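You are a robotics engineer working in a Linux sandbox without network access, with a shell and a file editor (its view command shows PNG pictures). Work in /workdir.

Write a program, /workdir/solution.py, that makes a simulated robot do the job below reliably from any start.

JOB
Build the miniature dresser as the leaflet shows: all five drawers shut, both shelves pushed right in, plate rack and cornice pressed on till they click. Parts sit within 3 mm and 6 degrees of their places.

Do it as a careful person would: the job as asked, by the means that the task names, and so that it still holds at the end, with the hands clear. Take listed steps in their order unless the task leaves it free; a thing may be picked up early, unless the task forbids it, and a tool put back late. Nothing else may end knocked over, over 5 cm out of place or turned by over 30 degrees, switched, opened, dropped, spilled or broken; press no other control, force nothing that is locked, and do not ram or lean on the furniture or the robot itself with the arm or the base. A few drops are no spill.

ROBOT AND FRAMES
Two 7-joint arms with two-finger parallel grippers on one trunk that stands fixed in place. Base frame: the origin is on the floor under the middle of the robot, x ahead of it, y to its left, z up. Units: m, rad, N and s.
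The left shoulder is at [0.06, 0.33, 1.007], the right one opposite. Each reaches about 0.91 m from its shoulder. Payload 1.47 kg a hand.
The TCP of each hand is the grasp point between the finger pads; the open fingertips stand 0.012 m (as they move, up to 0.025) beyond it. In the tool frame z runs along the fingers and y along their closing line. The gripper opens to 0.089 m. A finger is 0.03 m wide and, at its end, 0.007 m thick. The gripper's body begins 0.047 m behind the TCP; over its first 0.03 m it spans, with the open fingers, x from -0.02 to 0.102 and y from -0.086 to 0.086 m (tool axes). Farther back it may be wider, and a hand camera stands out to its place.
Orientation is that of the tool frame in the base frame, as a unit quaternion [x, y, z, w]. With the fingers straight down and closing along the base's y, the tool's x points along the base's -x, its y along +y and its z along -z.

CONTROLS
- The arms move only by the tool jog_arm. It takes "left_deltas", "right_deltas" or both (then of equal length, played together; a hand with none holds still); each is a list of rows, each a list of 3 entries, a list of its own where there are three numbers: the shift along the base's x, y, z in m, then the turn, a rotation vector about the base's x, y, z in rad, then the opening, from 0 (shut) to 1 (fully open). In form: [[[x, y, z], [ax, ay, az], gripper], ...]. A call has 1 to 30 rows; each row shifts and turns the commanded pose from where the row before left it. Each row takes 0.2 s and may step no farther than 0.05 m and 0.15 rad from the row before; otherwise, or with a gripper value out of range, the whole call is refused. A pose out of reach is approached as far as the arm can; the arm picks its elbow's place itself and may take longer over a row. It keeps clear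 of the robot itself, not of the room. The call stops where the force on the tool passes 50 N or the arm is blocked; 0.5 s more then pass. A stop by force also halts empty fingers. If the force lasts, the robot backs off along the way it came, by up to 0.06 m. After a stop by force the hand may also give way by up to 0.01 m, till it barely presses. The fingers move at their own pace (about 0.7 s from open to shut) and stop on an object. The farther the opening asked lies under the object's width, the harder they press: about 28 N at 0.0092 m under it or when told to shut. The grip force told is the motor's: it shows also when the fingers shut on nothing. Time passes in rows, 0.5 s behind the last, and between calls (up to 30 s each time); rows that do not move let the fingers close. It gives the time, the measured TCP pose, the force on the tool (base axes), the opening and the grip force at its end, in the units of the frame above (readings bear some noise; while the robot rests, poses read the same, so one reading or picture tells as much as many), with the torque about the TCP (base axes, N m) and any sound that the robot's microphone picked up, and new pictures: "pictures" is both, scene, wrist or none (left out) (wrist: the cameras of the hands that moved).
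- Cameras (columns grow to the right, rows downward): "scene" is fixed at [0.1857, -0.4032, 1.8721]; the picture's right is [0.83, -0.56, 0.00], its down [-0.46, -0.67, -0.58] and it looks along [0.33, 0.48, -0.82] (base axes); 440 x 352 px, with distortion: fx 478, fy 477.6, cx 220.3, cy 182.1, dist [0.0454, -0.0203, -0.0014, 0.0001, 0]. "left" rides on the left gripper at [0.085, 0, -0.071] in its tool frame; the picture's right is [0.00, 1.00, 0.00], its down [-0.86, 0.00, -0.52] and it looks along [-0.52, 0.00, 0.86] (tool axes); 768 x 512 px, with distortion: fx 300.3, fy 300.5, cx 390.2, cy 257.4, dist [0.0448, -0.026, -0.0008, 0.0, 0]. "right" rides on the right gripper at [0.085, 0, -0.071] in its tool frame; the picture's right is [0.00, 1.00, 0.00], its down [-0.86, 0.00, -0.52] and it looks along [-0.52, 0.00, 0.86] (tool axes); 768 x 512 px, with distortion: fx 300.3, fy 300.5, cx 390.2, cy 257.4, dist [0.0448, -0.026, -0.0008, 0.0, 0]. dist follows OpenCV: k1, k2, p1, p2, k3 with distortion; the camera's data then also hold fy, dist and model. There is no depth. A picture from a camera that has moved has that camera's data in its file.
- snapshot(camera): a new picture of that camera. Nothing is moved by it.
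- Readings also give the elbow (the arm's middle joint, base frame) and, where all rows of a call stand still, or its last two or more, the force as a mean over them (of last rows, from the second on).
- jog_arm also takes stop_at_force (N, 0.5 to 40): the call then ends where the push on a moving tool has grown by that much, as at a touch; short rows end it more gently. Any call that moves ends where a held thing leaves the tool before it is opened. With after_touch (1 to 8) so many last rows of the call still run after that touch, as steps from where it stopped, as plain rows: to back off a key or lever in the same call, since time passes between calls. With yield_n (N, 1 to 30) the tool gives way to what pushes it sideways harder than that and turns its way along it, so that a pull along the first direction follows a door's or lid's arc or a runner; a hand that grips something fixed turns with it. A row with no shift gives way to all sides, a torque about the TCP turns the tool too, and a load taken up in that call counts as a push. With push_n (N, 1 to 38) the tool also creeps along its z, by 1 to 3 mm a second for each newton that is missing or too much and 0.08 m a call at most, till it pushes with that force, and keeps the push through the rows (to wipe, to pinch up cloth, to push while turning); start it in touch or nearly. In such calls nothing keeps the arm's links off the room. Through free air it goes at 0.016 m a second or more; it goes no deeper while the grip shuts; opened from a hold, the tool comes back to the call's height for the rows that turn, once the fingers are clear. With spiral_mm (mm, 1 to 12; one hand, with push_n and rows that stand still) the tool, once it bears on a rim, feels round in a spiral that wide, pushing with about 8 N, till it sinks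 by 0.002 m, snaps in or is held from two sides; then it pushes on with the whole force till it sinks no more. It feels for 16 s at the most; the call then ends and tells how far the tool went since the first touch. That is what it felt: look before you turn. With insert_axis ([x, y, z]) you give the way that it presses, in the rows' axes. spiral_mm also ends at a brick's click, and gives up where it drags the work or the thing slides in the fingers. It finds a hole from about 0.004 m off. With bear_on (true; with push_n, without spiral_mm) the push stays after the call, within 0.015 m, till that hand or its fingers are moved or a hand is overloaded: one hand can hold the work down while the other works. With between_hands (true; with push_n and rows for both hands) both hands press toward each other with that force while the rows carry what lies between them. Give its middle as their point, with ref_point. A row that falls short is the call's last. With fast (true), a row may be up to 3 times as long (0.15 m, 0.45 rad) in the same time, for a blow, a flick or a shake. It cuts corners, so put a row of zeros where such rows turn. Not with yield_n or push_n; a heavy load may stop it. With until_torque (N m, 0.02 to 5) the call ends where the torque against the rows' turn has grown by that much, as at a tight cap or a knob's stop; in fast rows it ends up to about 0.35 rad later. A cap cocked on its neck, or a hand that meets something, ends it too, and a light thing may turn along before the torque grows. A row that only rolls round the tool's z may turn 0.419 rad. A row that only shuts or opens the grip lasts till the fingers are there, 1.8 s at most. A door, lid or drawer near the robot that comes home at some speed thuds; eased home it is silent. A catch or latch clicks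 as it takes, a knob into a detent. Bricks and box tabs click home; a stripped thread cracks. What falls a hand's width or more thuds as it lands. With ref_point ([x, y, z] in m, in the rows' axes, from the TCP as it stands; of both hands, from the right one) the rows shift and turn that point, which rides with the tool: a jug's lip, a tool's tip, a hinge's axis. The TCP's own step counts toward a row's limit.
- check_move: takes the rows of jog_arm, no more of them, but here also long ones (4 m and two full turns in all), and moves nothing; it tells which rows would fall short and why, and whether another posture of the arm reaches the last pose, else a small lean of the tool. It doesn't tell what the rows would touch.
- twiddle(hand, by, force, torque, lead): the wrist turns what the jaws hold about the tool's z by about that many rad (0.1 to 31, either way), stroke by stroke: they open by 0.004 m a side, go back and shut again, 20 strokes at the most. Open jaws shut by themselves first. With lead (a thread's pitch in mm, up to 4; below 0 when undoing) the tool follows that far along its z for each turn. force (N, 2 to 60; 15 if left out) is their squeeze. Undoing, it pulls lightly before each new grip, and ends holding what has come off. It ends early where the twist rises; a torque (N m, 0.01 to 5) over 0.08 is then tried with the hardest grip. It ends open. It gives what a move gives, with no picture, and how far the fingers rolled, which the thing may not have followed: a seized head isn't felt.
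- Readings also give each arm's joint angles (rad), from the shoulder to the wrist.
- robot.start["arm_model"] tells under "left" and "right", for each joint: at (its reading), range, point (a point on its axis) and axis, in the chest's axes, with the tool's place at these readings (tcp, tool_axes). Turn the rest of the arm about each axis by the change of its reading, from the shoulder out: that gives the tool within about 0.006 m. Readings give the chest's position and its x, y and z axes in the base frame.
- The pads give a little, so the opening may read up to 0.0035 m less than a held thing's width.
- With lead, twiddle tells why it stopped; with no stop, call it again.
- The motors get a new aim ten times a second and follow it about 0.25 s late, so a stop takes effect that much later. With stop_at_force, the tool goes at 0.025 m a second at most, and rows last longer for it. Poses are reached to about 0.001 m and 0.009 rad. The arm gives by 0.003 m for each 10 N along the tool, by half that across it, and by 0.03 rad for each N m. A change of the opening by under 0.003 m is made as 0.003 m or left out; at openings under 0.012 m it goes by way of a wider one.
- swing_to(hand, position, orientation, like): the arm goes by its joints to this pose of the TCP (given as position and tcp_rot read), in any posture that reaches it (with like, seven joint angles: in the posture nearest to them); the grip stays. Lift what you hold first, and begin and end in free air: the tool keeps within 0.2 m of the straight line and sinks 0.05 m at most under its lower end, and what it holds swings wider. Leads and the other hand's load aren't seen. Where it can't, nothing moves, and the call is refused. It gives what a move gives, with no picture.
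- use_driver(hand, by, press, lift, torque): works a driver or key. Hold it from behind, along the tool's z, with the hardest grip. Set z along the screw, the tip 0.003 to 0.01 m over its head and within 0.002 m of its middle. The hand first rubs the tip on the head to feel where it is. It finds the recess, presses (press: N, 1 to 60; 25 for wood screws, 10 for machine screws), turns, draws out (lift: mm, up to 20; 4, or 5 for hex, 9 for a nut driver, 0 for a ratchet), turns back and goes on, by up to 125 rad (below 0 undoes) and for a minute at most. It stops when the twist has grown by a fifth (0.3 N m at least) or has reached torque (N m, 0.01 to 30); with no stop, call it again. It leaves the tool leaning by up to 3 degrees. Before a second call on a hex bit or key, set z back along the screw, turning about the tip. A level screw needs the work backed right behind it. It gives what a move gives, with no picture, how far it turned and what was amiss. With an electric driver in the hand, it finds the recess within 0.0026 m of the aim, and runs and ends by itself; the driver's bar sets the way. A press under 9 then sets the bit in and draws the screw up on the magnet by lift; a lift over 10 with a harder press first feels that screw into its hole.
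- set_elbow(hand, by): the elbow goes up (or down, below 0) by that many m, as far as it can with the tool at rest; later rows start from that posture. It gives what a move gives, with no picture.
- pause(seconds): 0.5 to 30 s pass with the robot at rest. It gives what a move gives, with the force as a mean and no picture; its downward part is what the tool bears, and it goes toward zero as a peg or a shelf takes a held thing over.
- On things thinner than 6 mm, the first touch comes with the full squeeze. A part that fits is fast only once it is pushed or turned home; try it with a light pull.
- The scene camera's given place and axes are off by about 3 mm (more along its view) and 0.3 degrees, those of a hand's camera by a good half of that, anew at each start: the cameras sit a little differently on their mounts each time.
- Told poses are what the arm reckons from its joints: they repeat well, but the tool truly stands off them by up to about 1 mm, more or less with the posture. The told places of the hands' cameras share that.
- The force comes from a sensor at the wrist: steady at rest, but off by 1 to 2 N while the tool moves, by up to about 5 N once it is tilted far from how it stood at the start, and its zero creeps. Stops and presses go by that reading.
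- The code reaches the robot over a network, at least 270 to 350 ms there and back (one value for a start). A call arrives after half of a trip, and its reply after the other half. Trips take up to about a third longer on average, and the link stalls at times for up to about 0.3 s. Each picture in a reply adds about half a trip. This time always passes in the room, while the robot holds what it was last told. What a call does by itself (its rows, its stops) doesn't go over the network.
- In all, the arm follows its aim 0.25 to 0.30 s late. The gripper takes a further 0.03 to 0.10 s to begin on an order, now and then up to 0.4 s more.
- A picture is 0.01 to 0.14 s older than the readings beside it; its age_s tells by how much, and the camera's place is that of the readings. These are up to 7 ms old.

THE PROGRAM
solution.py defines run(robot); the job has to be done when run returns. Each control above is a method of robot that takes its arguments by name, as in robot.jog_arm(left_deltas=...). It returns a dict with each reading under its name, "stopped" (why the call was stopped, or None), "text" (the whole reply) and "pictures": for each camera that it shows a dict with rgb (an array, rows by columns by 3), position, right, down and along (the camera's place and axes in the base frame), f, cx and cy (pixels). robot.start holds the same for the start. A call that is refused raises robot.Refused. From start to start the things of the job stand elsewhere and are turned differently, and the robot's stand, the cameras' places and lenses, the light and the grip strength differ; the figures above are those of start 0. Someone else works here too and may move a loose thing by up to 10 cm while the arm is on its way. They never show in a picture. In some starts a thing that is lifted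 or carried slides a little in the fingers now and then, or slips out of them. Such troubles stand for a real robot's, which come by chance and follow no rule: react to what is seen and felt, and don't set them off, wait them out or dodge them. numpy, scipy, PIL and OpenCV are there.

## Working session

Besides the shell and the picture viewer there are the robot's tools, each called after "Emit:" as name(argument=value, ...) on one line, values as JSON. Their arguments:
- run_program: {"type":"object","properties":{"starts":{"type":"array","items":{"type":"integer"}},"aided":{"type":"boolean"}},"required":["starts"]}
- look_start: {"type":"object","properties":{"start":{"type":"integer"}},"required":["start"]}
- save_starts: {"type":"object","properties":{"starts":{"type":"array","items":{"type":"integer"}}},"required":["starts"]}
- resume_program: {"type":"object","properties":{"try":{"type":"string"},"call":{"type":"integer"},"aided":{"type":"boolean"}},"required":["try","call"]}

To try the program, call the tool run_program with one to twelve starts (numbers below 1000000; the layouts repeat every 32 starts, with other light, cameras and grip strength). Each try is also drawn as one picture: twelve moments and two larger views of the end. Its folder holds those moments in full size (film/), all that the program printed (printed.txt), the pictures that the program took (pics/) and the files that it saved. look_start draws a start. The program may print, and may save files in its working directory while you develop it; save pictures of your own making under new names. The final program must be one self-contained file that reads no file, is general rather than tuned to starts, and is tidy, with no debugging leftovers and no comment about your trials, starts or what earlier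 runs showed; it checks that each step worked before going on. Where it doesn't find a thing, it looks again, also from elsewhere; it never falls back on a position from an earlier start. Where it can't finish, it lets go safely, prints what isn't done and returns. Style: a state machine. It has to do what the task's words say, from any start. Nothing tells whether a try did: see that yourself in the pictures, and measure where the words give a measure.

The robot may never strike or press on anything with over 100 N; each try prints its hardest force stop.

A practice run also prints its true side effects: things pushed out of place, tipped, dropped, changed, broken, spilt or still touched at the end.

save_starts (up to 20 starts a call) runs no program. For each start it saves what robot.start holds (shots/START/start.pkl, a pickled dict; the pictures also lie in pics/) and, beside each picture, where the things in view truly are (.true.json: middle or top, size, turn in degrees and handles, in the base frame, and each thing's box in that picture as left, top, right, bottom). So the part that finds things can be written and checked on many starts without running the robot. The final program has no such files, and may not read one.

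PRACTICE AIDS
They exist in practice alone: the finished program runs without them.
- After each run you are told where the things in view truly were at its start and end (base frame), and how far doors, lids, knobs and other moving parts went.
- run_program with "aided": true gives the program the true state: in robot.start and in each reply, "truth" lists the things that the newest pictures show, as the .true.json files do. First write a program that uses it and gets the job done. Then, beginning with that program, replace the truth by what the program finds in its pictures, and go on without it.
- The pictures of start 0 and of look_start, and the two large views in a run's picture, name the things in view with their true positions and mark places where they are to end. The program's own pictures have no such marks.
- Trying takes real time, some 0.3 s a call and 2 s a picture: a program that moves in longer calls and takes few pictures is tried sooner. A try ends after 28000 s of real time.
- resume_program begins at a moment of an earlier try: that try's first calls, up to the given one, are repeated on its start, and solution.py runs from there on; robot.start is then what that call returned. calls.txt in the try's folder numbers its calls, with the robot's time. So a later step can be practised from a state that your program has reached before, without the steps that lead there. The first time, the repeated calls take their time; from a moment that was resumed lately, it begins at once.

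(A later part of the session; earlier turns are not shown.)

```bash
cd /workdir; cat src/40_arm.py src/45_hand.py src/48_parts.py
```

```text
# ---------------------------------------------------------------- arm kinematics

def spin(axis, angles):
    """Rotations about the y (1) or z (2) axis, one for each angle."""
    c, s = np.cos(angles), np.sin(angles)
    R = np.zeros(np.shape(angles) + (3, 3))
    i, j = (axis + 1) % 3, (axis + 2) % 3
    R[..., axis, axis], R[..., i, i], R[..., j, j], R[..., j, i], R[..., i, j] = 1, c, c, s, -s
    return R


class Arm:
    """Forward and inverse kinematics. Straightened, the joints turn about z, y, z, y, z, y, z."""

    AXES = (2, 1, 2, 1, 2, 1, 2)

    def __init__(self, model, chest):
        T, points, self.sign = np.eye(4), [], np.ones(7)
        for i, (axis, point, at) in enumerate(zip(model["axis"], model["point"], model["at"])):
            points.append(apply(T, point))
            self.sign[i] = np.sign((T[:3, :3] @ axis)[self.AXES[i]])
            T = T @ turned_about(np.eye(4), point, -at * unit(axis))
        tool = T @ pose(model["tcp"], np.transpose(model["tool_axes"]))
        self.shoulder = np.asarray(chest) + points[0]
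        self.upper, self.fore, self.hand = ((b - a) * (1, 0, 1) for a, b in (
            (points[0], points[3]), (points[3], points[5]), (points[5], tool[:3, 3])))
        self.tool_axes = np.round(tool[:3, :3])
        self.low, self.high = np.transpose(model["range"])

    def frames(self, q):
        """For rows of joint angles: each link's axes, the elbow, the wrist and the tool's pose."""
        q = np.atleast_2d(q) * self.sign
        R = [spin(2, q[:, 0])]
        for i in range(1, 7):
            R.append(R[-1] @ spin(self.AXES[i], q[:, i]))
        elbow = self.shoulder + R[2] @ self.upper
        wrist = elbow + R[3] @ self.fore
        tool = np.tile(np.eye(4), (len(q), 1, 1))
        tool[:, :3, :3], tool[:, :3, 3] = R[6] @ self.tool_axes, wrist + R[5] @ self.hand
        return R, elbow, wrist, tool

    def tool(self, q):
        return self.frames(q)[3][0]

    def slack(self, q):
        """How far the nearest joint is from its end; a straight elbow counts as an end."""
        q = np.atleast_2d(q)
        return np.minimum(np.minimum(q - self.low, self.high - q).min(1), q[:, 3] - 0.42)

    def postures(self, T, step=2 * DEG):
        """All the ways to reach a tool pose, sampled along the last joint."""
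        q7 = np.arange(self.low[6], self.high[6], step)
        R6 = T[:3, :3] @ self.tool_axes.T @ spin(2, -q7)
        reach = T[:3, 3] - R6 @ self.hand - self.shoulder
        length = np.linalg.norm(reach, axis=1)
        a, b = np.linalg.norm(self.upper), np.linalg.norm(self.fore)
        bend = (length ** 2 - a * a - b * b) / (2 * a * b)
        q4 = np.arccos(np.clip(bend, -1, 1)) + np.arctan2(*self.upper[::2]) - np.arctan2(*self.fore[::2])
        reach4 = spin(1, -q4) @ self.upper + self.fore
        reach6 = np.einsum("nji,nj->ni", R6, reach)
        lean = reach4[:, 2] / np.hypot(reach6[:, 0], reach6[:, 2])
        ok = (np.abs(bend) < 1) & (np.abs(lean) < 1)
        q4, q7, R6, reach4, reach6, lean = (v[ok] for v in (q4, q7, R6, reach4, reach6, lean))
        found = []
        for side in (1, -1):
            q6 = np.arctan2(-reach6[:, 0], reach6[:, 2]) + side * np.arccos(lean)
            reach5 = np.einsum("nij,nj->ni", spin(1, q6), reach6)
            q5 = np.arctan2(0, reach4[:, 0]) - np.arctan2(reach5[:, 1], reach5[:, 0])
            R3 = R6 @ spin(1, -q6) @ spin(2, -q5) @ spin(1, -q4)
            for flip in (1, -1):
                q1 = np.arctan2(flip * R3[:, 1, 2], flip * R3[:, 0, 2])
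                q2 = flip * np.arccos(np.clip(R3[:, 2, 2], -1, 1))
                q3 = np.arctan2(flip * R3[:, 2, 1], -flip * R3[:, 2, 0])
                found.append(np.column_stack([q1, q2, q3, q4, q5, q6, q7]))
        q = (np.vstack(found) * self.sign - self.low) % (2 * np.pi) + self.low
        return q[self.slack(q) > 0]

    def jacobian(self, q):
        R, elbow, wrist, tool = self.frames(q)
        tip = tool[:, :3, 3]
        pivots = [self.shoulder] * 3 + [elbow, wrist, wrist, tip]
        about = np.stack([R[i][:, :, self.AXES[i]] * self.sign[i] for i in range(7)], 1)
        levers = np.stack([tip - p for p in pivots], 1)
        return np.concatenate([np.cross(about, levers), about], 2).transpose(0, 2, 1), tool

    def follow(self, q, poses):
        """The joint angles on the way through tool poses, from each row of q, moving least.

        Also tells for each row whether all the poses are reached.
        """
        q = np.atleast_2d(q).copy()
        track, ok = [], np.ones(len(q), bool)
        for T in poses:
            for _ in range(3):
                J, tool = self.jacobian(q)
                D = T[:3, :3] @ tool[:, :3, :3].transpose(0, 2, 1)
                error = np.hstack([T[:3, 3] - tool[:, :3, 3], (D[:, (2, 0, 1), (1, 2, 0)] - D[:, (1, 2, 0), (2, 0, 1)]) / 2])
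                Jt = J.transpose(0, 2, 1)
                q += np.clip((Jt @ np.linalg.solve(J @ Jt + 1e-4 * np.eye(6), error[..., None]))[..., 0], -0.3, 0.3)
            ok &= np.abs(error).max(1) < 2 * MM
            track.append(q.copy())
        return np.stack(track, 1), ok


# ---------------------------------------------------------------- the hand

OPEN = 0.0888
MOUNT = pose((0.085, 0, -0.071), axes((-0.517, 0, 0.856), (-0.856, 0, -0.517)))


def tip(width):
    """How far the fingertips stand beyond the TCP at this opening."""
    return np.sqrt(0.055 ** 2 - (width / 2 - 0.009) ** 2) - 0.0307


@functools.lru_cache(None)
def hand_blocks(width_mm):
    """The finger blades, and the rest of the hand, in the tool's frame."""
    y, z = width_mm / 2, tip(width_mm * MM) / MM
    blade = Blocks.of((-16, 16, y, y + 7, z - 39, z), (-10, 10, y + 5, y + 14, z - 39, z - 9))
    links = Blocks.of((-18, 18, y, y + 22, z - 56, z - 37), (-16, 16, y + 5, y + 33, z - 72, z - 54),
                      (-13, 13, 30, 52 + 0.78 * y, -88, z - 68))
    body = Blocks.of((-28, 28, -48, 48, -85, -49), (-38, 38, -50, 50, -155, -80), (-57, -33, -17, 17, -120, -85),
                     (70, 110, -22, 22, -102, -64), (35, 80, -15, 15, -135, -95))
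    other = turn(EZ * np.pi)
    wrist = Blocks.rod(-0.17 * EZ, -0.26 * EZ, 0.042)
    return blade + blade.at(other), links + links.at(other) + body + wrist


def hand_shape(width):
    return sum(hand_blocks(round(width / MM)), Blocks())


@functools.lru_cache(None)
def hand_balls(width_mm):
    blades, rest = hand_blocks(width_mm)
    bulk = Blocks(rest.rows[:-1]).at(np.eye(4), 3 * MM)
    wrist = np.outer(np.linspace(-0.17, -0.27, 4), EZ), np.full(4, 0.05)
    return tuple(np.concatenate(part) for part in zip(blades.balls(), bulk.balls(), wrist))


def finger_outline(width):
    """The edges of both fingers that stand out in the hand's own camera."""
    y = width / MM / 2
    ends = np.array([((-14.3, y, 6), (-14.3, y, -23)), ((-12, y, 10.25), (11, y, 10.25)),
                     ((14.5, y + 3.2, 11), (14.5, y + 6, 11)), ((16, y + 7.1, 7), (16, y + 7.1, -1))]) * MM
    lines = list(zip([*ends, *ends * (1, -1, 1)], (20, 16, 6, 10) * 2))
    return SimpleNamespace(points=np.vstack([np.linspace(a, b, n) for (a, b), n in lines]),
                           dirs=np.vstack([[unit(b - a)] * n for (a, b), n in lines]),
                           hides=lambda eye, points: np.zeros(len(points), bool))


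# ---------------------------------------------------------------- the parts (mm; x across, front toward -y, z up)

class Kind:
    """A kind of part: its looks, its bulk, the ways in which it can lie and where it can be pinched.

    A pinch is the axis along which the fingers close, the box (mm) that they close on, and a cost.
    Turned end for end about its middle (mm), a part looks nearly the same.
    """

    def __init__(self, name, solids, blocks, pinches=(), middle=(0, 0, 0), spacing=2.0):
        self.name, self.shape, self.blocks, self.pinches = name, Shape(solids, spacing), blocks, list(pinches)
        self.middle, self.bulk = np.array(middle) * MM, Blocks([(pose(self.shape.centre), self.shape.half, 0.0)])
        volumes = [ConvexHull(solid).volume for solid in self.shape.solids]
        self.weight_point = np.average([solid.min(0) + solid.max(0) for solid in self.shape.solids], 0, volumes) / 2

    def joined(self, other, seat):
        """This kind with a part of another kind fixed to it."""
        both = copy.copy(self)
        both.shape, both.blocks = self.shape.joined(other.shape, seat[:3, 3]), self.blocks + other.blocks.at(seat)
        both.bulk = self.bulk + other.bulk.at(seat)
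        if other is RACK:
            both.pinches = self.pinches + [(axis, limits + np.repeat(seat[:3, 3], 2) / MM, cost) for axis, limits, cost in other.pinches]
        for cached in ("corners", "balls", "grips", "rests"):
            vars(both).pop(cached, None)
        return both

    def corners(self):
        points = np.vstack(self.shape.solids)
        return points[ConvexHull(points).vertices]

    def balls(self):
        return self.blocks.balls(4 * MM, 12 * MM)

    def grips(self):
        return [grip for axis, limits, cost in self.pinches for grip in grips_on(self, axis, np.reshape(limits, (3, 2)) * MM, cost)]

    def laid(self, down):
        """Its pose on the plane z = 0 with this side down and its middle over the origin."""
        T = pose(R=axes(-np.asarray(down, float), EY if abs(down[1]) < 0.7 else EZ).T)
        middle = apply(T, self.shape.centre)
        return moved(T, (-middle[0], -middle[1], -apply(T, self.corners)[:, 2].min()))

    def rests(self):
        """The poses in which it stays lying, the upright one first."""
        found = [self.laid(-EZ)]
        for plane in facets(self.corners)[0]:
            T = self.laid(plane[:3])
            points, weight = apply(T, self.corners), apply(T, self.weight_point)
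            foot = ConvexHull(points[points[:, 2] < 0.3 * MM, :2]).equations
            steady = -(foot[:, :2] @ weight[:2] + foot[:, 2]).max() > 0.14 * weight[2]
            if steady and all(plane[:3] @ other[2, :3] > -0.99 for other in found):
                found.append(T)
        return found


def grips_on(kind, axis, limits, cost):
    """The tool poses, in a part's frame, in which the pads get enough of a pinch and the hand clears the part.

    Grips with the same slant differ only in where they take hold.
    """
    closing, (u, v) = np.eye(3)[axis], [i for i in range(3) if i != axis]
    sizes, middle = np.ptp(limits, axis=1), limits.mean(1)
    width, most = sizes[axis], min(sizes[u], 0.028) * min(sizes[v], 0.028)
    spots = np.tile(middle, (24 * 24, 1))
    spots[:, [u, v]] += (np.array(list(itertools.product(np.arange(24), repeat=2))) - 11.5) / 24 * sizes[[u, v]]
    grips = []
    for angle in np.arange(24) * 15 * DEG:
        R = axes(np.cos(angle) * np.eye(3)[u] + np.sin(angle) * np.eye(3)[v], closing)
        local = (spots - middle) @ R
        span = np.abs(local[:, 0]).max() + 8 * MM
        for side in np.linspace(-span, span, 2 * int(np.ceil(span / min(0.012, span / 5))) + 1):
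            under = np.abs(local[:, 0] - side) < 0.014
            for depth in local[under, 2].min() + np.array([6, 9, 12, 16, 21, 27]) * MM if under.any() else ():
                held = under & (local[:, 2] < depth - 1 * MM) & (local[:, 2] > depth - 0.037)
                share = min(1, held.mean() * sizes[u] * sizes[v] / most)
                if share > 0.18:
                    lever = np.linalg.norm((spots[held].mean(0) - kind.weight_point)[[u, v]])
                    for flip in (0, np.pi):
                        T = pose(middle + R @ (side, 0, depth - tip(width)), R) @ turn(EZ * flip)
                        grips.append(SimpleNamespace(T=T, width=width, slant=(axis, round(width / MM), angle, flip),
                                                     cost=cost + 2.5 * (1 - share) ** 2 + 20 * lever))
    poses = np.array([grip.T for grip in grips])
    centres, radii = (np.concatenate(pair) for pair in zip(*(hand_balls(round(width / MM + more)) for more in (4, 10))))
    free = np.min([kind.blocks.clearance(placed(poses @ shift(z=-back), centres), radii, 0.004) for back in (0, 0.02)], 0)
    return [grip for grip, room in zip(grips, free) if room > 1.2 * MM]


def both_sides(*solids):
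    return [*solids, *((mirrored(points), colour) for points, colour in solids)]


def make_base():
    green, top = "green", "yellow"
    solids = [(box(-58.8, 58.8, -25.5, 25.5, 64.2, 70), top), (box(-60.1, 60.1, -22.5, 20.5, 11, 14), green),
              (box(-60.1, 60.1, -22.5, 20.5, 41, 44), green), (box(-60.1, 60.1, -22.5, 20.5, 61, 64.2), green),
              (box(-1.5, 1.5, -22.5, 20.5, 14, 41), green), (box(-60.1, 60.1, 20.5, 23.5, 11, 64.2), green),
              (box(-60.1, 60.1, -20.7, -17.7, 4, 11), green)]
    solids += both_sides((box(58.8, 63.3, -25.5, 0.2, 64.2, 70), top), (box(58.8, 63.3, 18.7, 25.5, 64.2, 70), top),
                         (box(63.3, 68.1, -25.5, 25.5, 64.2, 70), top), (box(60.1, 64, -22.5, 23.5, 0, 64.2), green),
                         (box(19, 22, -22.5, 20.5, 44, 61), green))
    return Kind("base", solids, Blocks.of((-64, 64, -22.5, 23.5, 0, 64), (-68, 68, -25.5, 25.5, 64, 70)),
                [(1, (-35, 35, -25.5, 25.5, 64, 70), 0), (2, (-50, 50, -17, 23, 11, 70), 2)], (0, 0, 35))


def make_drawer(name, w, h):
    def ring(radius, y):
        return [(radius * np.cos(a), y, h / 2 + radius * np.sin(a)) for a in np.arange(4) * np.pi / 2 + np.pi / 4]
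    solids = [(box(-w, w, 0, 3.2, 0, h), "beige"), (box(3.1 - w, w - 3.1, 3.2, 39.3, 0, 2.5), "beige"),
              (hull(box(-w, w, 39.3, 39.3, 0, h), box(1.3 - w, w - 1.3, 42.4, 42.4, 1.2, h - 1.3)), "beige"),
              *both_sides((box(w - 3.1, w, 3.2, 39.3, 0, h), "beige")), (hull(ring(2.9, -2.8), ring(2.9, -6.2)), "brown")]
    blocks = Blocks.of((-w, w, 0, 3.2, 0, h), (-w, w, 39.3, 42.4, 0, h), (-w, 3.1 - w, 0, 42.4, 0, h),
                       (w - 3.1, w, 0, 42.4, 0, h), (-w, w, 0, 42.4, 0, 2.5), (-2.5, 2.5, -6.3, 0, h / 2 - 2.5, h / 2 + 2.5))
    pinches = [(0, (-w, w, 0, 39, 0, h), 0), (1, (-w, w, 0, 42.4, 1, h - 1), 0.5), (2, (-w, w, 0, 39, 0, h), 1)]
    return Kind(name, solids, blocks, pinches, (0, 21.2, h / 2), 1.5)


def make_rack():
    def runner(z0, z1, flare0, flare1):
        return hull(box(58, 61, -14, -14, z0 + flare0, z1 - flare1), box(58, 61, -11.6, 11, z0, z1)), "green"
    solids = [(box(-61, 61, 11, 14, 0, 96), "white"), (box(-58, 58, -14, -11, 87, 96), "green")]
    solids += both_sides((box(61, 64, -14, 14, 0, 96), "green"), runner(0, 30.1, 0, 1.1), runner(33.8, 58.1, 1.1, 1.1),
                         runner(61.8, 96, 1.1, 0), (hull(box(59, 63, -9, 9, -4, 0), box(60.2, 61.8, -7.8, 7.8, -6, -6)), "green"))
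    blocks = Blocks.of((-64, -58, -14, 14, 0, 96), (58, 64, -14, 14, 0, 96), (-61, 61, 11, 14, 0, 96),
                       (-58, 58, -14, -11, 87, 96), (-63, -59, -9, 9, -6, 0), (59, 63, -9, 9, -6, 0))
    pinches = [(1, (-50, 50, -14, 14, 87, 96), 0), (1, (-50, 50, 11, 14, 0, 96), 0.5),
               (1, (-64, -58, -14, 14, 10, 96), 1), (1, (58, 64, -14, 14, 10, 96), 1),
               (0, (-64, -58, -14, 11, 10, 80), 1), (0, (58, 64, -14, 11, 10, 80), 1)]
    return Kind("plate rack", solids, blocks, pinches, (0, 0, 48))


def make_shelf():
    solids = [(hull(box(-60.6, 60.6, 0, 22, 0, 3.1), box(-59.6, 59.6, 24.3, 24.3, 0, 3.1)), "yellow"),
              (box(-57, 57, 0, 3, 3.1, 11), "green")]
    return Kind("shelf", solids, Blocks.of((-60.6, 60.6, 0, 24.3, 0, 3.1), (-57, 57, 0, 3, 0, 11)),
                [(1, (-59, 59, 0, 24.3, 0, 3.1), 0), (2, (-57, 57, 0, 3, 0, 11), 0), (1, (-57, 57, 0, 3, 3.1, 11), 0)],
                (0, 12.15, 1.5), 1.5)


def make_cornice():
    solids = [(hull(box(-65, 65, -15, 14, 0, 0), box(-70, 70, -20, 14, 5, 13)), "green"),
              (hull(box(-57.7, 57.7, -10.7, 10.7, -4, 0), box(-56.5, 56.5, -9.5, 9.5, -6, -6)), "tan")]
    return Kind("cornice", solids, Blocks.of((-70, 70, -20, 14, 0, 13), (-57.7, 57.7, -10.7, 10.7, -6, 0)),
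                [(1, (-60, 60, -20, 14, 5, 13), 0), (2, (-56, 56, -9.5, 9.5, -6, 13), 0.5)], (0, -3, 9))


BASE, RACK, SHELF, CORNICE = make_base(), make_rack(), make_shelf(), make_cornice()
WIDE, SMALL = make_drawer("wide drawer", 28.85, 26.1), make_drawer("small drawer", 18.6, 16.15)
DRAWERS = (WIDE, SMALL)
KIT = {BASE: 1, RACK: 1, CORNICE: 1, SHELF: 2, WIDE: 2, SMALL: 3}


class Slot:
    """A part's place on the base, and the way along which it goes there; further out than free (mm) it is loose."""

    def __init__(self, name, kind, place, way, free):
        self.name, self.kind, self.seat, self.way, self.free = name, kind, pose(np.array(place) * MM), way, free * MM
        self.pressed = way[2] < 0
        self.nose = kind.corners[kind.corners @ way > (kind.corners @ way).max() - 1 * MM]

    def out(self, distance):
        return moved(self.seat, -distance * self.way)


# In the order of the leaflet.
SLOTS = [Slot("left wide drawer", WIDE, (-30.75, -22.3, 14.4), EY, 42.4), Slot("right wide drawer", WIDE, (30.75, -22.3, 14.4), EY, 42.4),
         Slot("left small drawer", SMALL, (-41, -22.3, 44.4), EY, 42.4), Slot("middle small drawer", SMALL, (0, -22.3, 44.4), EY, 42.4),
         Slot("right small drawer", SMALL, (41, -22.3, 44.4), EY, 42.4), Slot("plate rack", RACK, (0, 9.5, 70), -EZ, 6),
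         Slot("lower shelf", SHELF, (0, -3.8, 100.4), EY, 25), Slot("upper shelf", SHELF, (0, -3.8, 128.4), EY, 25),
         Slot("cornice", CORNICE, (0, 9.5, 166), -EZ, 6)]

# The table with the holders that are screwed to it, from the front left corner of its top.
BENCH = Kind("table", [(box(0, 520, -1320, 0, -28, 0), "blue"), (box(96, 201, -688, -564, 0, 4.5), "tan"),
                       (box(236, 284, -705.5, -545.5, 0, 4.5), "tan"), (box(91, 316, -874.5, -758, 0, 4.5), "tan"),
                       (box(131, 268, -1091, -914, 0, 4.5), "tan")], Blocks.of((0, 520, -1320, 0, -100, 0)), spacing=8.0)
HOLDERS = Blocks.of((96, 201, -688, -564, 0, 4.5), (102, 194, -668, -660, 0, 13), (102, 194, -592, -584, 0, 13),
                    (236, 284, -705.5, -545.5, 0, 4.5), (246, 274, -692.5, -680.5, 0, 12), (246, 274, -570.5, -558.5, 0, 12),
                    (91, 316, -874.5, -758, 0, 4.5))
# The other kit, the walls, the window sill and the door's lever.
SURROUNDINGS = Blocks.of((102, 305, -860, -772, 0, 26), (131, 268, -1091, -914, 0, 30), (315, 470, -1095, -900, 0, 150),
                         (60, 330, -1320, -1110, 0, 130), (-1000, 600, 22, 200, -730, 1500), (535, 700, -1500, 100, -730, 1500),
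                         (490, 600, -1500, -100, 110, 200), (-190, -70, -30, 50, 255, 325))
LEAFLET = Kind("leaflet", [(apply(turn(-30 * DEG * EX), box(-210, 210, 0, 1, 3, 300)), "white")],
               Blocks.of((-211, 211, -1, 12, 0, 302)).at(turn(-30 * DEG * EX)) + Blocks.of((-211, 211, 10, 170, 0, 6)), spacing=6.0)
LEAFLET_NEAR = upright(0.305, -0.356, 0, -90 * DEG)
STAND = Blocks.of((-200, 170, -470, 470, 600, 745))
TABLE_TOP = 0.73
```

```bash
cd /workdir; cat src/60_rig.py src/65_plan.py src/70_work.py
```

```text
# ---------------------------------------------------------------- the robot

class Trouble(Exception):
    """A step didn't go as it should."""


class Blocked(Trouble):
    """An arm can't get to a posture."""


class Hand:
    """One arm with its gripper and its camera, as last read. Aim is the pose that the tool was last told."""

    RADII = np.array([0.08, 0.1, 0.07, 0.07, 0.09, 0.065, 0.06, 0.06, 0.06, 0.075, 0.06])

    def __init__(self, name, start):
        self.name, self.arm = name, Arm(start["arm_model"][name], start["chest position"])
        self.asked, self.mount, self.tints, self.shunned = OPEN, MOUNT, [], []
        self.read(start)
        self.aim = self.T

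    def read(self, reply):
        name = self.name
        if name + "_position" in reply:
            self.T = pose(reply[name + "_position"], Rotation.from_quat(reply[name + "_tcp_rot"]).as_matrix())
            self.q, self.width = np.array(reply[name + "_joint angles"]), reply[name + "_gripper_width"]
            self.force = np.array(reply.get(name + "_mean force", reply[name + "_ft_force"]))

    def reckon_aim(self, stopped):
        """A stop makes the pose reached the aim. Otherwise only an arm that presses on something stands off its aim."""
        if stopped:
            self.aim = self.T
        elif np.linalg.norm(self.force) < 3:
            self.aim = blend(self.aim, self.T, 0.2) if near(self.aim, self.T, 1.5, 1) else self.T

    def links(self, q):
        """For rows of joint angles: the centres of the balls that cover the arm, and the tool's poses."""
        arm = self.arm
        R, elbow, wrist, tool = arm.frames(q)
        shoulder = np.broadcast_to(arm.shoulder, elbow.shape)
        return np.stack([shoulder - 0.15 * EZ, shoulder, *(shoulder + R[2] @ (arm.upper * (0, 0, s)) for s in (0.4, 0.7)), elbow,
                         *(elbow + R[3] @ (arm.fore * (x, 0, s)) for x, s in ((0.8, 0.22), (1, 0.42), (1, 0.6), (1, 0.8))),
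                         wrist, wrist + R[5] @ (arm.hand * (0.6, 0, 0))], 1), tool

    def blocks(self, q=None, width=None):
        """The arm and the hand as an obstacle, as they stand or in the given posture."""
        centres, tool = self.links(self.q if q is None else q)
        blades, rest = hand_blocks(round((self.width if width is None else width) / MM))
        return (blades + rest).at(self.T if q is None else tool[0]) + Blocks(
            (pose(centre), (0, 0, 0), radius) for centre, radius in zip(centres[0], self.RADII))

    def screens(self):
        """What of the arm and the hand can hide things."""
        centres = self.links(self.q)[0][0]
        blades, rest = hand_blocks(round(self.width / MM))
        rods = [Blocks.rod(centres[a], centres[b], 0.05) for a, b in ((1, 4), (5, 9), (9, 10))]
        return sum(rods, (blades + rest).at(self.T, 0.8 * MM))


class Rig:
    """Talks to the robot and keeps its readings."""

    def __init__(self, robot):
        self.robot = robot
        self.left, self.right = self.hands = Hand("left", robot.start), Hand("right", robot.start)
        self.reply, self.clicks = robot.start, 0

    def other(self, hand):
        return self.right if hand is self.left else self.left

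    def call(self, control, **arguments):
        try:
            self.reply = getattr(self.robot, control)(**arguments)
        except self.robot.Refused as refusal:
            raise Blocked(f"the robot refused a move ({refusal})") from None
        for hand in self.hands:
            hand.read(self.reply)
        self.clicks += any(sound in str(self.reply.get("heard")) for sound in ("snap", "click"))
        return self.reply.get("stopped")

    def rows(self, hand, rows, **options):
        """Plays rows of a shift and a turn. Tells why the robot stopped short, if it did."""
        for start in range(0, len(rows), 30):
            deltas, aim = [], hand.aim
            for step, spin_by in rows[start:start + 30]:
                deltas.append([list(map(float, step)), list(map(float, spin_by)), min(1.0, float(hand.asked / OPEN))])
                aim = moved(turned_about(aim, aim[:3, 3], spin_by), step)
            stopped = self.call("jog_arm", **{hand.name + "_deltas": deltas}, **options)
            hand.aim = aim
            hand.reckon_aim(stopped)
            if stopped:
                self.other(hand).reckon_aim(False)
                return stopped
        return None

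    def jog(self, hand, poses, pace=0.015, **options):
        """Moves the tool straight from pose to pose, and lets it come to rest."""
        rows, last = [], hand.aim
        for T in poses:
            step, spin_by = T[:3, 3] - last[:3, 3], rotvec(T @ inv(last))
            count = int(np.ceil(max(np.linalg.norm(step) / pace, np.linalg.norm(spin_by) / min(0.13, 10 * pace), 1e-3)))
            rows += [(step / count, spin_by / count)] * count
            last = T
        return self.rows(hand, rows + [(np.zeros(3), np.zeros(3))], **options)

    def grip(self, hand, width):
        hand.asked = min(OPEN, width)
        return self.rows(hand, [(np.zeros(3), np.zeros(3))] * 2)

    def swing(self, hand, q, T=None):
        T = hand.arm.tool(q) if T is None else T
        stopped = self.call("swing_to", hand=hand.name, position=T[:3, 3].tolist(),
                            orientation=Rotation.from_matrix(T[:3, :3]).as_quat().tolist(), like=q.tolist())
        hand.aim = T if near(T, hand.T, 1.5, 1) else hand.T
        return stopped

    def view_of(self, picture, hand=None):
        told = pose(picture["position"], Rotation.from_matrix(
            np.column_stack([picture["right"], picture["down"], picture["along"]])).as_matrix())
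        tools = {each.name: each.T for each in self.hands}
        if hand:
            tools[hand.name] = hand.T = told @ inv(MOUNT)
        screens = self.left.screens() + self.right.screens()
        return View(picture, hand.T @ hand.mount if hand else told, tools, screens)

    def snap(self, hand):
        self.call("snapshot", camera=hand.name)
        return self.view_of(self.reply["pictures"][hand.name], hand)

    def calibrate(self, hand, picture):
        """Finds where the camera truly sits from where it shows the fingers. Tells whether it did."""
        fingers, view = Thing(finger_outline(hand.width), np.eye(4)), View(picture, MOUNT)
        search(fingers, [view], spread(7, 0), count=3000)
        refine([fingers], [view], [spread(3, 0)], priors=[np.eye(4)])
        hand.mount = inv(fingers.T) @ MOUNT
        return support(fingers, [view]) > 0.6


# ---------------------------------------------------------------- postures and ways

JOINT_WEIGHTS = np.array([1.2, 1.5, 1.0, 1.0, 0.6, 0.6, 0.4])


def between(poses, step=0.02, angle=0.15):
    """The poses, with more put in on the straight ways between them."""
    found = [poses[0]]
    for A, B in zip(poses, poses[1:]):
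        count = int(np.ceil(max(*np.divide(gap(A, B), (step, angle)), 1e-3)))
        found += [blend(A, B, (i + 1) / count) for i in range(count)]
    return np.array(found)


def joint_distance(a, b):
    return np.linalg.norm((a - b) * JOINT_WEIGHTS, axis=-1)


class Planner:
    """Finds postures and free ways for one hand, opened so far and with this load, among obstacles."""

    HAND = np.array([(0, 0, -0.02), (0, 0, -0.1), (0.09, 0, -0.085)]), np.array([0.05, 0.06, 0.035])

    def __init__(self, hand, obstacles, width, load=None):
        self.hand, self.arm, self.obstacles, self.load = hand, hand.arm, obstacles, load
        self.centres, self.radii = hand_balls(round(width / MM))
        if load:
            self.centres = np.vstack([self.centres, apply(load.T, load.kind.balls[0])])
            self.radii = np.concatenate([self.radii, load.kind.balls[1]])

    def hand_gap(self, poses, enough=0.03):
        return self.obstacles.clearance(placed(np.asarray(poses), self.centres), self.radii, enough)

    def arm_gap(self, q):
        centres, tools = self.hand.links(q)
        radii = self.hand.RADII
        own = np.linalg.norm(placed(tools, self.HAND[0])[:, :, None] - centres[:, None, :9], axis=3) - radii[:9] - self.HAND[1][:, None]
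        folded = np.linalg.norm(centres[:, 8:, None] - centres[:, None, :3], axis=3) - radii[:3] - radii[8:, None]
        return np.min([self.obstacles.clearance(centres[:, 2:], radii[2:]), own.min((1, 2)) + 0.005, folded.min((1, 2))], 0)

    def shunning(self, q):
        """For each posture, how many of those that the arm lately didn't get to are near it."""
        return sum((joint_distance(q, shunned) < 0.5 for shunned in self.hand.shunned), np.zeros(len(q)))

    def postures(self, poses, starts=None):
        """The postures at the first pose from which the tool can be led through the others.

        Gives each at the first pose and at the last, with a cost that grows near limits and obstacles.
        """
        q = self.arm.postures(poses[0], 4 * DEG) if starts is None else np.atleast_2d(starts)
        q = q[self.arm.slack(q) > 0.06]
        q = q[self.arm_gap(q) > 0] if len(q) else q
        if not len(q):
            return q, q, np.zeros(0)
        track, ok = self.arm.follow(q, between(poses, 0.04, 0.25))
        flat = track.reshape(-1, 7)
        J = self.arm.jacobian(flat)[0] * np.array([3, 3, 3, 1, 1, 1])[:, None]
        slack, room, agility = (values.reshape(len(q), -1).min(1) for values in (
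            self.arm.slack(flat), self.arm_gap(flat), np.linalg.svd(J, compute_uv=False)[:, -1]))
        ok &= (slack > 0.06) & (room > 0) & (agility > 0.04)
        cost = 7 * np.maximum(0, 0.4 - slack) + 40 * np.maximum(0, 0.04 - room) + 10 * np.maximum(0, 0.25 - agility)
        return q[ok], track[ok, -1], (cost + 5 * self.shunning(q))[ok]

    def best(self, poses, near=None):
        """The best way through tool poses, with its first and last posture and its cost; or None."""
        first, last, cost = self.postures(poses)
        if not len(cost):
            return None
        cost = cost + 0.6 * joint_distance(first, self.hand.q if near is None else near)
        return SimpleNamespace(hand=self.hand, tools=poses, first=first[cost.argmin()], last=last[cost.argmin()], cost=cost.min())

    def follows(self, poses, strain=np.inf):
        """Whether the arm gets through the tool poses from the posture that it has."""
        return bool((self.postures(poses, self.hand.q)[2] < strain).any())

    def route(self, goal, allowed=None):
        """The postures to swing through to the goal, or None. Allowed may rule out some tool poses."""
        ends = np.array([self.hand.q, goal])
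        hand_margin = np.minimum(0.02, self.hand_gap(self.arm.frames(ends)[3]) - 1 * MM)
        arm_margin = np.minimum(0.015, self.arm_gap(ends) - 2 * MM)

        def clear(q):
            tools = self.arm.frames(q)[3]
            away = np.maximum(0, joint_distance(q[:, None], ends) - 0.1)
            good = (self.arm.slack(q) > min(0.03, self.arm.slack(ends).min() - 0.01))
            good &= self.arm_gap(q) > np.minimum(0.015, (arm_margin + 0.03 * away).min(1))
            if allowed:
                good &= allowed(tools) | (away.min(1) == 0)
            if good.any():
                good[good] = self.hand_gap(tools[good]) > np.minimum(0.02, (hand_margin + 0.04 * away[good]).min(1))
            return good

        def free(a, b):
            line = np.linspace(a, b, int(joint_distance(a, b) / 0.025) + 3)
            return clear(line[2::5]).all() and clear(line).all()

        random, nodes, known = np.random.default_rng(len(self.hand.shunned)), ends, {}
        for scatter in (0, 0.12, 0.25, 0.5, 0.8, 1.2):
            if scatter:
                along = np.clip(random.uniform(-0.15, 1.15, (250, 1)), 0, 1)
                more = ends[0] + along * (ends[1] - ends[0]) + random.normal(0, scatter, (250, 7)) / JOINT_WEIGHTS * 0.7
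                nodes = np.vstack([nodes, more[clear(more) & (self.shunning(more) == 0)][:50]])
            cost = joint_distance(nodes[:, None], nodes) + 0.3
            for (a, b), is_free in known.items():
                cost[a, b] = cost[b, a] = cost[a, b] if is_free else 0
            for _ in range(120):
                before = dijkstra(cost, indices=1, return_predecessors=True)[1]
                if before[0] < 0:
                    break
                path = [0]
                while path[-1] != 1:
                    path.append(before[path[-1]])
                for a, b in zip(path, path[1:]):
                    if (a, b) not in known:
                        known[a, b] = known[b, a] = free(nodes[a], nodes[b])
                    if not known[a, b]:
                        cost[a, b] = cost[b, a] = 0
                        break
                else:
                    return [q for a, b in zip(path, path[1:]) for q in self.swings(nodes[a], nodes[b])]
        return None

    def swings(self, a, b):
        """Splits a way so that in each swing the tool keeps near a straight line."""
        places = self.arm.frames(np.linspace(a, b, 13))[3][:, :3, 3]
        stray = np.linalg.norm(places - np.linspace(places[0], places[-1], 13), axis=1).max()
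        if stray < 0.1 and places[:, 2].min() > places[(0, -1), 2].min() - 0.025:
            return [b]
        return self.swings(a, (a + b) / 2) + self.swings((a + b) / 2, b)


# ---------------------------------------------------------------- moving about

class Part(Thing):
    """A part as it is believed to lie. Facing sums up the votes against its being the other way round."""

    def __init__(self, kind, T):
        super().__init__(kind.shape, T)
        self.kind = self.plain = kind
        self.facing, self.looks, self.pinched, self.tries = 0.0, 0, 0.0, 0
        self.failed_grips, self.old_places = [], []
        self.twin = turned_about(np.eye(4), kind.middle, np.eye(3)[np.abs(T[2, :3]).argmax()] * np.pi)


class Mover:
    """Knows where things are and moves the hands among them."""

    def __init__(self, robot):
        self.rig = Rig(robot)
        self.hands = self.rig.hands
        self.parts, self.parking, self.gone = [], {}, []
        self.bench = self.leaflet = None
        self.fixtures = self.room = self.unknown = Blocks()

    def furnish(self, bench, leaflet):
        self.bench, self.leaflet = Part(BENCH, bench), Part(LEAFLET, leaflet)
        self.fixtures = (HOLDERS + SURROUNDINGS).at(bench) + LEAFLET.blocks.at(leaflet, 3 * MM)
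        self.room = STAND + BENCH.blocks.at(bench) + self.fixtures
        for hand, side in zip(self.hands, (1, -1)):
            if hand not in self.parking:
                planner = Planner(hand, self.room, OPEN)
                spots = [pose((0.36, y * side, 1.12), axes(-EZ, level(yaw * DEG))) for y in (0.3, 0.25) for yaw in range(0, 360, 45)]
                self.parking[hand] = min(filter(None, (planner.best([T]) for T in spots)), key=lambda way: way.cost).first

    def holder(self, part):
        return next((hand for hand in self.hands if hand.name == part.hand), None)

    def load(self, hand):
        return next((part for part in self.parts if part.hand == hand.name), None)

    def where(self, part):
        return self.holder(part).T @ part.T if part.hand else part.T

    def lose(self, part):
        """Forgets a part, but keeps in mind where to look for it first."""
        self.gone.append(apply(self.where(part), part.shape.centre))
        self.parts.remove(part)

    def blocks_of(self, skip=()):
        return sum((part.kind.blocks.at(self.where(part)) for part in self.parts if part not in skip), Blocks())

    def planner(self, hand, width=None, skip=(), mate=None, loaded=True):
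        """A planner for this hand. The other arm counts as the given blocks, else as parked unless it holds something."""
        other, load = self.rig.other(hand), self.load(hand)
        if mate is None:
            mate = other.blocks() if self.load(other) not in (None, *skip) else other.blocks(self.parking[other], OPEN)
        obstacles = self.room + self.unknown + self.blocks_of([load, *skip]) + mate
        return Planner(hand, obstacles, hand.width if width is None else width, load if loaded else None)

    def over_table(self, points, inset):
        spot = apply(inv(self.bench.T), points)
        return ((spot > BENCH.shape.low + inset) & (spot < BENCH.shape.high - inset))[..., :2].all(-1)

    def check(self, hand, stopped=None):
        """Raises a trouble if the hand has lost its load or was stopped."""
        load = self.load(hand)
        if load and hand.width < max(0.35 * load.pinched, load.pinched - 12 * MM):
            self.lose(load)
            raise Trouble(f"the {load.kind.name} has slipped out of the {hand.name} hand")
        if stopped:
            raise Trouble(f"the {hand.name} arm was stopped ({stopped[:100]})")

    def jog(self, hand, poses, pace=0.015, **options):
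        """Moves a tool through poses. An empty hand that is stopped only because it comes off something goes on."""
        stopped = self.rig.jog(hand, poses, pace, **options)
        if stopped and "left the tool" in stopped and not self.load(hand):
            stopped = self.rig.jog(hand, poses[-1:], pace, **options)
        self.check(hand, stopped)

    def touch(self, hand, T, force, pace=0.002):
        """Moves slowly toward a pose until the force has grown by so much. Tells whether it has."""
        stopped = self.rig.jog(hand, [T], pace, stop_at_force=force)
        self.check(hand)
        return bool(stopped)

    def make_way(self, hand, way):
        """Parks the other arm if it is empty and too near a way of this one."""
        mate = self.rig.other(hand)
        beside = Planner(hand, mate.blocks(), hand.width, self.load(hand))
        ahead = np.linspace(way.first, way.last, 4)
        if min(beside.arm_gap(ahead).min() + 0.01, beside.hand_gap(hand.arm.frames(ahead)[3]).min()) < 0.015:
            self.park(mate)

    def park(self, hand):
        if not self.load(hand) and joint_distance(hand.q, self.parking[hand]) > 0.3:
            planner = self.planner(hand, mate=self.rig.other(hand).blocks())
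            self.swing_along(hand, planner.route(self.parking[hand]), self.parking[hand])

    def swing_along(self, hand, route, goal, T=None):
        """Swings an arm through postures to a goal. A posture that it doesn't get to is shunned for a while."""
        q = goal
        try:
            if route is None:
                raise Blocked(f"the {hand.name} arm has no free way")
            for q in route:
                self.check(hand, self.rig.swing(hand, q, T if q is route[-1] else None))
        except Blocked:
            hand.shunned.append(q)
            raise

    def glide(self, hand, tools):
        """Takes the hand to the first of the tool poses in straight moves, as low as it can. Tells whether it did."""
        planner = self.planner(hand, mate=self.rig.other(hand).blocks())
        start, end = hand.T, tools[0]
        margin = min(0.012, planner.hand_gap([start, end]).min() - 1 * MM)
        other_way = turn(EZ * np.pi) if np.abs(rotvec(end @ inv(start))[2]) > 1.5 else None
        for rise, detour in itertools.product((0.0, 0.025, 0.05, 0.09, 0.14), (False, True)):
            if detour and other_way is None:
                continue
            top = max(start[2, 3], end[2, 3]) + rise
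            A, B = (moved(T, EZ * (top - T[2, 3])) for T in (start, end))
            half = blend(A, B, 0.5)
            path = [A, pose(half[:3, 3], (other_way @ half)[:3, :3]) if detour else half, B, end]
            if planner.hand_gap(between([start, *path], 0.008, 0.06)).min() > margin and planner.follows([start, *path, *tools], 1.5):
                self.jog(hand, path, 0.025)
                return planner.follows([hand.T, *tools])
        return False

    def travel(self, hand, way):
        """Brings the hand to where a way begins. What it holds stays low and over the table if it can."""
        mate, load = self.rig.other(hand), self.load(hand)
        self.make_way(hand, way)
        if (load or joint_distance(hand.q, way.first) < 0.35) and self.glide(hand, way.tools):
            return

        def kept_safe(tools):
            spot = placed(tools, apply(load.T, [load.shape.centre]))[:, 0]
            return self.over_table(spot, 0.03) & (spot[:, 2] < TABLE_TOP + 0.3)
        route = self.planner(hand, mate=mate.blocks()).route(way.first, load and kept_safe)
        if route is None:
            self.park(mate)
            planner = self.planner(hand, mate=mate.blocks())
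            route = (load and planner.route(way.first, kept_safe)) or planner.route(way.first)
        self.swing_along(hand, route, way.first, way.tools[0])

    def begin(self, hand, way, opening):
        """Brings an empty hand to where a way begins, and opens it so far."""
        if opening < hand.asked - 0.5 * MM:
            self.rig.grip(hand, opening)
        self.travel(hand, way)
        if opening > hand.asked + 0.5 * MM:
            self.rig.grip(hand, opening)

    def arrive(self, choose):
        """Begins the option that choose gives, choosing anew if the arm is blocked. Gives that option, or None."""
        for _ in range(3):
            option = choose()
            with contextlib.suppress(Blocked):
                if option:
                    self.begin(option.hand, option.way, option.opening)
                return option
        return None

    def vantage(self, hand, points, sights, skip, mate=None, screens=Blocks()):
        """The best option for a look at the points, or None. A sight is a heading, a downward slope, a distance and a cost."""
        planner, middle = self.planner(hand, OPEN, mate=mate), np.mean(points, 0)
        screens = screens + self.blocks_of(skip) + LEAFLET.blocks.at(self.leaflet.T)
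        options = []
        for azimuth, slope, distance, cost in sights:
            ray = level(azimuth) * np.cos(slope) - EZ * np.sin(slope)
            eye = middle - ray * distance
            hidden = screens.hides(eye, points - 2 * MM * ray).mean()
            for roll in (0, 45, -45, 90, -90, 135, -135, 180):
                camera = pose(eye, axes(ray, level(azimuth) + EZ)) @ turn(EZ * roll * DEG) @ turn(-EX * 6 * DEG)
                options.append((cost + 8 * hidden + abs(roll) / 200, camera @ inv(hand.mount)))
        options.sort(key=lambda option: option[0])
        room = planner.hand_gap([T for _, T in options])
        best = None
        for cost, T in [option for option, free in zip(options, room) if free > 0.02][:80]:
            if best and cost + 0.6 > best.cost:
                break
            way = planner.best([T])
            if way and (not best or cost + 0.4 * way.cost < best.cost):
                best = SimpleNamespace(hand=hand, way=way, opening=OPEN, cost=cost + 0.4 * way.cost)
        return best
```

```bash
cd /workdir; cat src/75_see.py
```

```text
# ---------------------------------------------------------------- looking

SEEN, SURE, CERTAIN = 0.72, 0.95, 1.1
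DECIDED = 120
# Where a survey looks, on the table from its front left corner, and with which heading in degrees.
SURVEY = [(0.16, -0.13, 25), (0.12, -0.27, -45), (0.14, -0.4, 30), (0.13, -0.57, -45),
          (0.13, -0.5, 55), (0.3, -0.64, 10), (0.14, -0.74, 20)]
WORK_AREA = np.array([(0, -0.98, 0), (0.5, 0, 0)])


def sights(azimuth, slope, distance, leeway=40):
    """Ways to look at something, costing more the further they are from the given one (degrees and m)."""
    return [((azimuth + aside) * DEG, (slope + steeper) * DEG, distance * longer, abs(aside) / 30 + abs(steeper) / 15 + 4 * (longer - 1))
            for aside in range(-leeway, leeway + 1, 20) for steeper in (-10, 0, 10, 20) for longer in (1, 1.15, 1.35)]


def lays(kind):
    """How a part may lie, in stages from the usual to the odd; each with a rating that makes the stage needless."""
    def tilted(rest, angle, azimuth):
        T = turn(level(azimuth * DEG) * angle * DEG) @ rest
        return moved(T, -EZ * apply(T, kind.corners)[:, 2].min())

    def raised(rests, *heights):
        return [moved(rest, EZ * (TABLE_TOP + height * MM)) for rest in rests for height in heights]
    yield np.inf, raised(kind.rests[:1], *{SHELF: (0, 13), RACK: (0, 6)}.get(kind, (0,)))
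    yield SURE, raised(kind.rests[1:], 0, 4)
    yield SEEN + 0.06, raised(kind.rests[:1], 4, 9, 13, 20, 26, 70) + raised(kind.rests[1:], 9, 13, 70)
    for angle in (20, 10, 30):
        yield SEEN + 0.06, raised([tilted(rest, angle, azimuth) for rest in kind.rests for azimuth in range(0, 360, 45)], 2)


def assembled(fitted):
    """The base with the parts of some slots, each so far out."""
    return functools.reduce(lambda kind, slot: kind.joined(slot.kind, slot.out(fitted[slot])), fitted, BASE)


class Observer(Mover):
    """Finds the table and the parts, and keeps track of them.

    Fitted tells for each slot that has its part how far out that is. Done are the slots that have been checked.
    """

    def __init__(self, robot):
        super().__init__(robot)
        self.fitted, self.done, self.ghosts = {}, set(), []

    @property
    def dresser(self):
        return next((part for part in self.parts if part.plain is BASE), None)

    def fit(self, slot, out):
        """Takes the part of a slot as riding with the base, so far out; with None, as not being there."""
        self.fitted[slot] = out
        if out is None:
            del self.fitted[slot]
        if self.dresser:
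            self.dresser.kind = assembled(self.fitted)
            self.dresser.shape = self.dresser.kind.shape

    def lose(self, part):
        if part is self.dresser:
            self.done.clear()
        super().lose(part)

    def missing(self, kind):
        return KIT[kind] - sum(part.plain is kind for part in self.parts) - sum(slot.kind is kind for slot in self.fitted)

    def others(self, part):
        return [other for other in self.parts if other is not part]

    def snap(self, hand):
        view = self.rig.snap(hand)
        found = table_tint(view, self.bench.T)
        hand.tints += [] if found is None else [found]
        view.table = np.median(hand.tints or [(-0.3, 0.06)], 0)
        return view

    def look(self, points, ways, skip=()):
        """A picture of the points by the best placed empty hand, or None if none gets there."""
        def choose():
            found = (self.vantage(hand, np.array(points), ways, skip) for hand in self.hands if not self.load(hand))
            return min(filter(None, found), key=lambda option: option.cost, default=None)
        option = self.arrive(choose)
        return option and self.snap(option.hand)

    def find_table(self, pictures):
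        """Finds the table in one picture of each camera. Tells whether it did."""
        if not all([self.rig.calibrate(hand, pictures[hand.name]) for hand in self.hands]):
            return False
        views = [self.rig.view_of(pictures[hand.name], hand) for hand in self.hands] + [self.rig.view_of(pictures["scene"])]
        relief = Relief(views, (0.55, -0.3), (0.95, 0.1), 0.72, 4 * MM)
        score, T = relief.candidates(BENCH.shape, moved(BENCH.rests[0], EZ * (TABLE_TOP - 0.028)), np.arange(-6, 7) * 0.5 * DEG, 1)[0]
        bench = Thing(BENCH.shape, T)
        refine([bench], views, [spread((5, 5, 1), (0, 0, 0.4))], wobble=2 * MM, reaches=(5, 4, 3, 2))
        if score > 0.4:
            self.furnish(bench.T, bench.T @ LEAFLET_NEAR)
        return score > 0.4

    def survey(self, aside):
        """Looks over the whole work area, with all headings turned aside by so many degrees."""
        self.unknown = Blocks.of((0, 450, -950, 0, 0, 115 if self.missing(RACK) else 72)).at(self.bench.T)
        self.unknown += LEAFLET.blocks.at(self.leaflet.T, 0.03)
        try:
            views = [self.look(apply(self.bench.T, [(x, y, 0.01)]), sights(azimuth + aside, 60, 0.29)) for x, y, azimuth in SURVEY]
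        finally:
            self.unknown = Blocks()
        views = list(filter(None, views))
        if len(views) < 3:
            raise Trouble("the table can't be looked over")
        refine([self.bench], views, [spread((5, 5, 0.5), (0, 0, 0.4))], self.parts, wobble=1 * MM, reaches=(8, 5, 3, 2))
        search(self.leaflet, views, spread((45, 35, 0), (0, 0, 7)), self.parts, 6000)
        refine([self.leaflet], views, [spread((5, 5, 0), (0, 0, 1))], self.parts, wobble=1 * MM)
        self.furnish(self.bench.T, self.leaflet.T)
        for view in views:
            self.notice(view)
        self.find(views, *apply(self.bench.T, WORK_AREA))
        self.gone.clear()

    def look_around(self, spot):
        """Looks for missing parts near where one was last."""
        spot = np.append(spot[:2], TABLE_TOP)
        self.unknown = Blocks([(pose(spot), (0.17, 0.17, 0.06), 0.0)])
        try:
            views = list(filter(None, [self.look([spot], sights(azimuth, 60, 0.27)) for azimuth in (40, -40)]))
        finally:
            self.unknown = Blocks()
        if views:
            self.find(views, spot - 0.17, spot + 0.17, 3)

    def nearest(self, part, views, count=4):
        points = apply(part.T, part.shape.corners())
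        merits = [view.shows(points).mean() ** 2 / np.linalg.norm(view.camera[:3, 3] - points.mean(0)) for view in views]
        return [views[i] for i in np.argsort(merits)[::-1][:count] if merits[i] > 0]

    def clashes(self, part, others):
        """Whether a part would lie in another, in a fixture, off the table or where a closer look found nothing."""
        inside = apply(part.T, part.kind.balls[0])
        taken = sum((other.kind.bulk.at(self.where(other)) for other in others), self.fixtures)
        return ((taken.distance(inside).min(1) < -0.5 * MM).mean() > 0.2 or not self.over_table(inside.mean(0), 0)
                or any(kind is part.plain and near(T, part.T, 4, 6) for kind, T in self.ghosts))

    def find(self, views, low, high, stages=None):
        """Adds the missing parts that the views show between two corners."""
        relief, judged = Relief(views, low, high, 0.09), {kind: [] for kind in KIT}
        kinds = {kind: assembled(self.fitted) if kind is BASE else kind for kind in KIT}
        for stage in list(zip(*(lays(kind) for kind in kinds.values())))[:stages]:
            for plain, (enough, rests) in zip(KIT, stage):
                best = self.best_apart(judged)
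                own = [score for score, part in best if part.plain is plain]
                if len(own) < self.missing(plain) or min(own, default=np.inf) < enough:
                    sure = [part for score, part in best if score > SURE or part.shape.half[0] > kinds[plain].shape.half[0]]
                    judged[plain] += self.judge(relief, plain, kinds[plain], rests, self.parts + sure)
        found = [part for _, part in self.best_apart(judged)]
        self.parts += found
        for part in found:
            close = self.nearest(part, views)
            self.weigh_facing(part, close)
            refine([part], close, [lying(part, 1, 1)], self.others(part), wobble=0.7 * MM)
            self.settle(part)

    def judge(self, relief, plain, kind, rests, known):
        """Fits the likeliest places of a kind of part, and rates each. A drawer's plain sides fit too easily, and count for less."""
        yaws = np.arange(0, 360, 3 if kind.shape.half[0] > 0.04 else 6) * DEG
        places = sorted((item for rest in rests for item in relief.candidates(kind.shape, rest, yaws, 8)), key=lambda item: -item[0])
        parts = (Part(kind, T) for score, T in places if score > 0.35)
        judged = []
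        for part in itertools.islice((part for part in parts if not self.clashes(part, known)), self.missing(plain) + 4):
            part.plain, close = plain, self.nearest(part, relief.views)
            if close:
                search(part, close, lying(part, 3, (5, 5, 3)), known, 600)
                if kind.shape.half[0] > 0.05:
                    slide(part, close, known)
                pair = [part, part.at(part.T @ part.twin)]
                for one in pair:
                    refine([one], close, [lying(one, (3, 3, 2), (2, 2, 3))], known, wobble=0.7 * MM)
                handicap = 0.14 * (plain in DRAWERS and part.T[2, 2] < 0.7)
                judged.append(max(((rating(one, close, known) - handicap, one) for one in pair), key=lambda item: item[0]))
        return judged

    def best_apart(self, judged):
        """The best rated of the judged parts that can all be there together."""
        chosen = []
        for score, part in sorted(itertools.chain(*judged.values()), key=lambda item: -item[0]):
            wanted = sum(other.plain is part.plain for _, other in chosen) < self.missing(part.plain)
            if score > SEEN and wanted and not self.clashes(part, self.parts + [other for _, other in chosen]):
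                chosen.append((score, part))
        return chosen

    def squared(self, part):
        """A part's pose when levelled on the bare table or, if held, squared with the pads; None if it is far from that."""
        if part.hand:
            closing = part.T[:3, np.abs(part.T[1, :3]).argmax()]
            square = turn(np.cross(closing * np.sign(closing[1]), EY)) @ part.T
            return square if near(square, part.T, 5, 2.5) else None
        rest = max(part.kind.rests, key=lambda rest: rest[2, :3] @ part.T[2, :3])
        square = upright(*apply(part.T, part.shape.centre)[:2], self.bench.T[2, 3], heading((part.T @ inv(rest))[:, 0])) @ rest
        if part.plain is BASE and rest is part.kind.rests[0]:
            square[:2, 3] = part.T[:2, 3]
        return square if np.abs(apply(square, part.kind.corners) - apply(part.T, part.kind.corners))[:, 2].max() < 3 * MM else None

    def settle(self, part):
        square = self.squared(part)
        part.T = part.T if square is None else square

    def leeway(self, part, mm, degrees):
        """The spreads of a part that may have slid and turned so far on the table or between the pads. The dresser may rock."""
        if self.squared(part) is None:
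            return spread(mm, degrees)
        if part.hand:
            return lying(part, (mm, 0.7, mm), (0.15, degrees, 0.15))
        tilt = 0.7 if part.plain is BASE else 0.1
        return lying(part, (mm, mm, 1.0), (tilt, tilt, degrees))

    def weigh_facing(self, part, views):
        """Counts the views' votes on which way round a part is, and turns it if they tell against it."""
        by_knob = part.kind in DRAWERS and part.twin[1, 1] < 0
        if by_knob or part.facing < 3 * DECIDED:
            votes = knob_votes if by_knob else facing_votes
            part.facing = min(3 * DECIDED, part.facing + sum(votes(part, part.twin, view, self.others(part)) for view in views))
        if part.facing < 0:
            part.T, part.facing = part.T @ part.twin, -part.facing

    def track(self, part, view):
        """Fits a known part to a view, searching ever wider as long as that rates clearly better. Tells whether it is there."""
        others, margin = self.others(part), 0.08 if part.hand else 0.03
        best, found = SEEN - 0.05 - margin, None
        reaches = [self.leeway(part, 1.5, 1), self.leeway(part, 3.5, 3), self.leeway(part, 12, 12), spread(6, 8)]
        for reach, tries in zip(reaches, (0, 1200, 4000, 4000)):
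            trial = part.at(part.T)
            if tries:
                self.settle(trial)
                search(trial, [view], reach, others, tries)
            if tries and part.plain in (SHELF, CORNICE):
                refine([trial], [view], [reach / 1.5], others, reaches=(3, 2))
                slide(trial, [view], others)
            refine([trial], [view], [reach / 1.5], others)
            score = rating(trial, [view], others)
            if score > best + margin:
                best, found = score, trial.T
            if best > CERTAIN + 0.05 * (not tries):
                break
        part.T = part.T if found is None else found
        return found is not None

    def notice(self, view, skip=()):
        """Forgets the lying parts that a view should show and doesn't."""
        for part in [part for part in self.parts if not part.hand and part not in skip]:
            votes = colour_votes(part, view, self.parts)
            if len(votes) > 300 and view.shows(apply(part.T, part.shape.corners())).mean() > 0.7 and votes.mean() < -0.45:
                self.lose(part)
```

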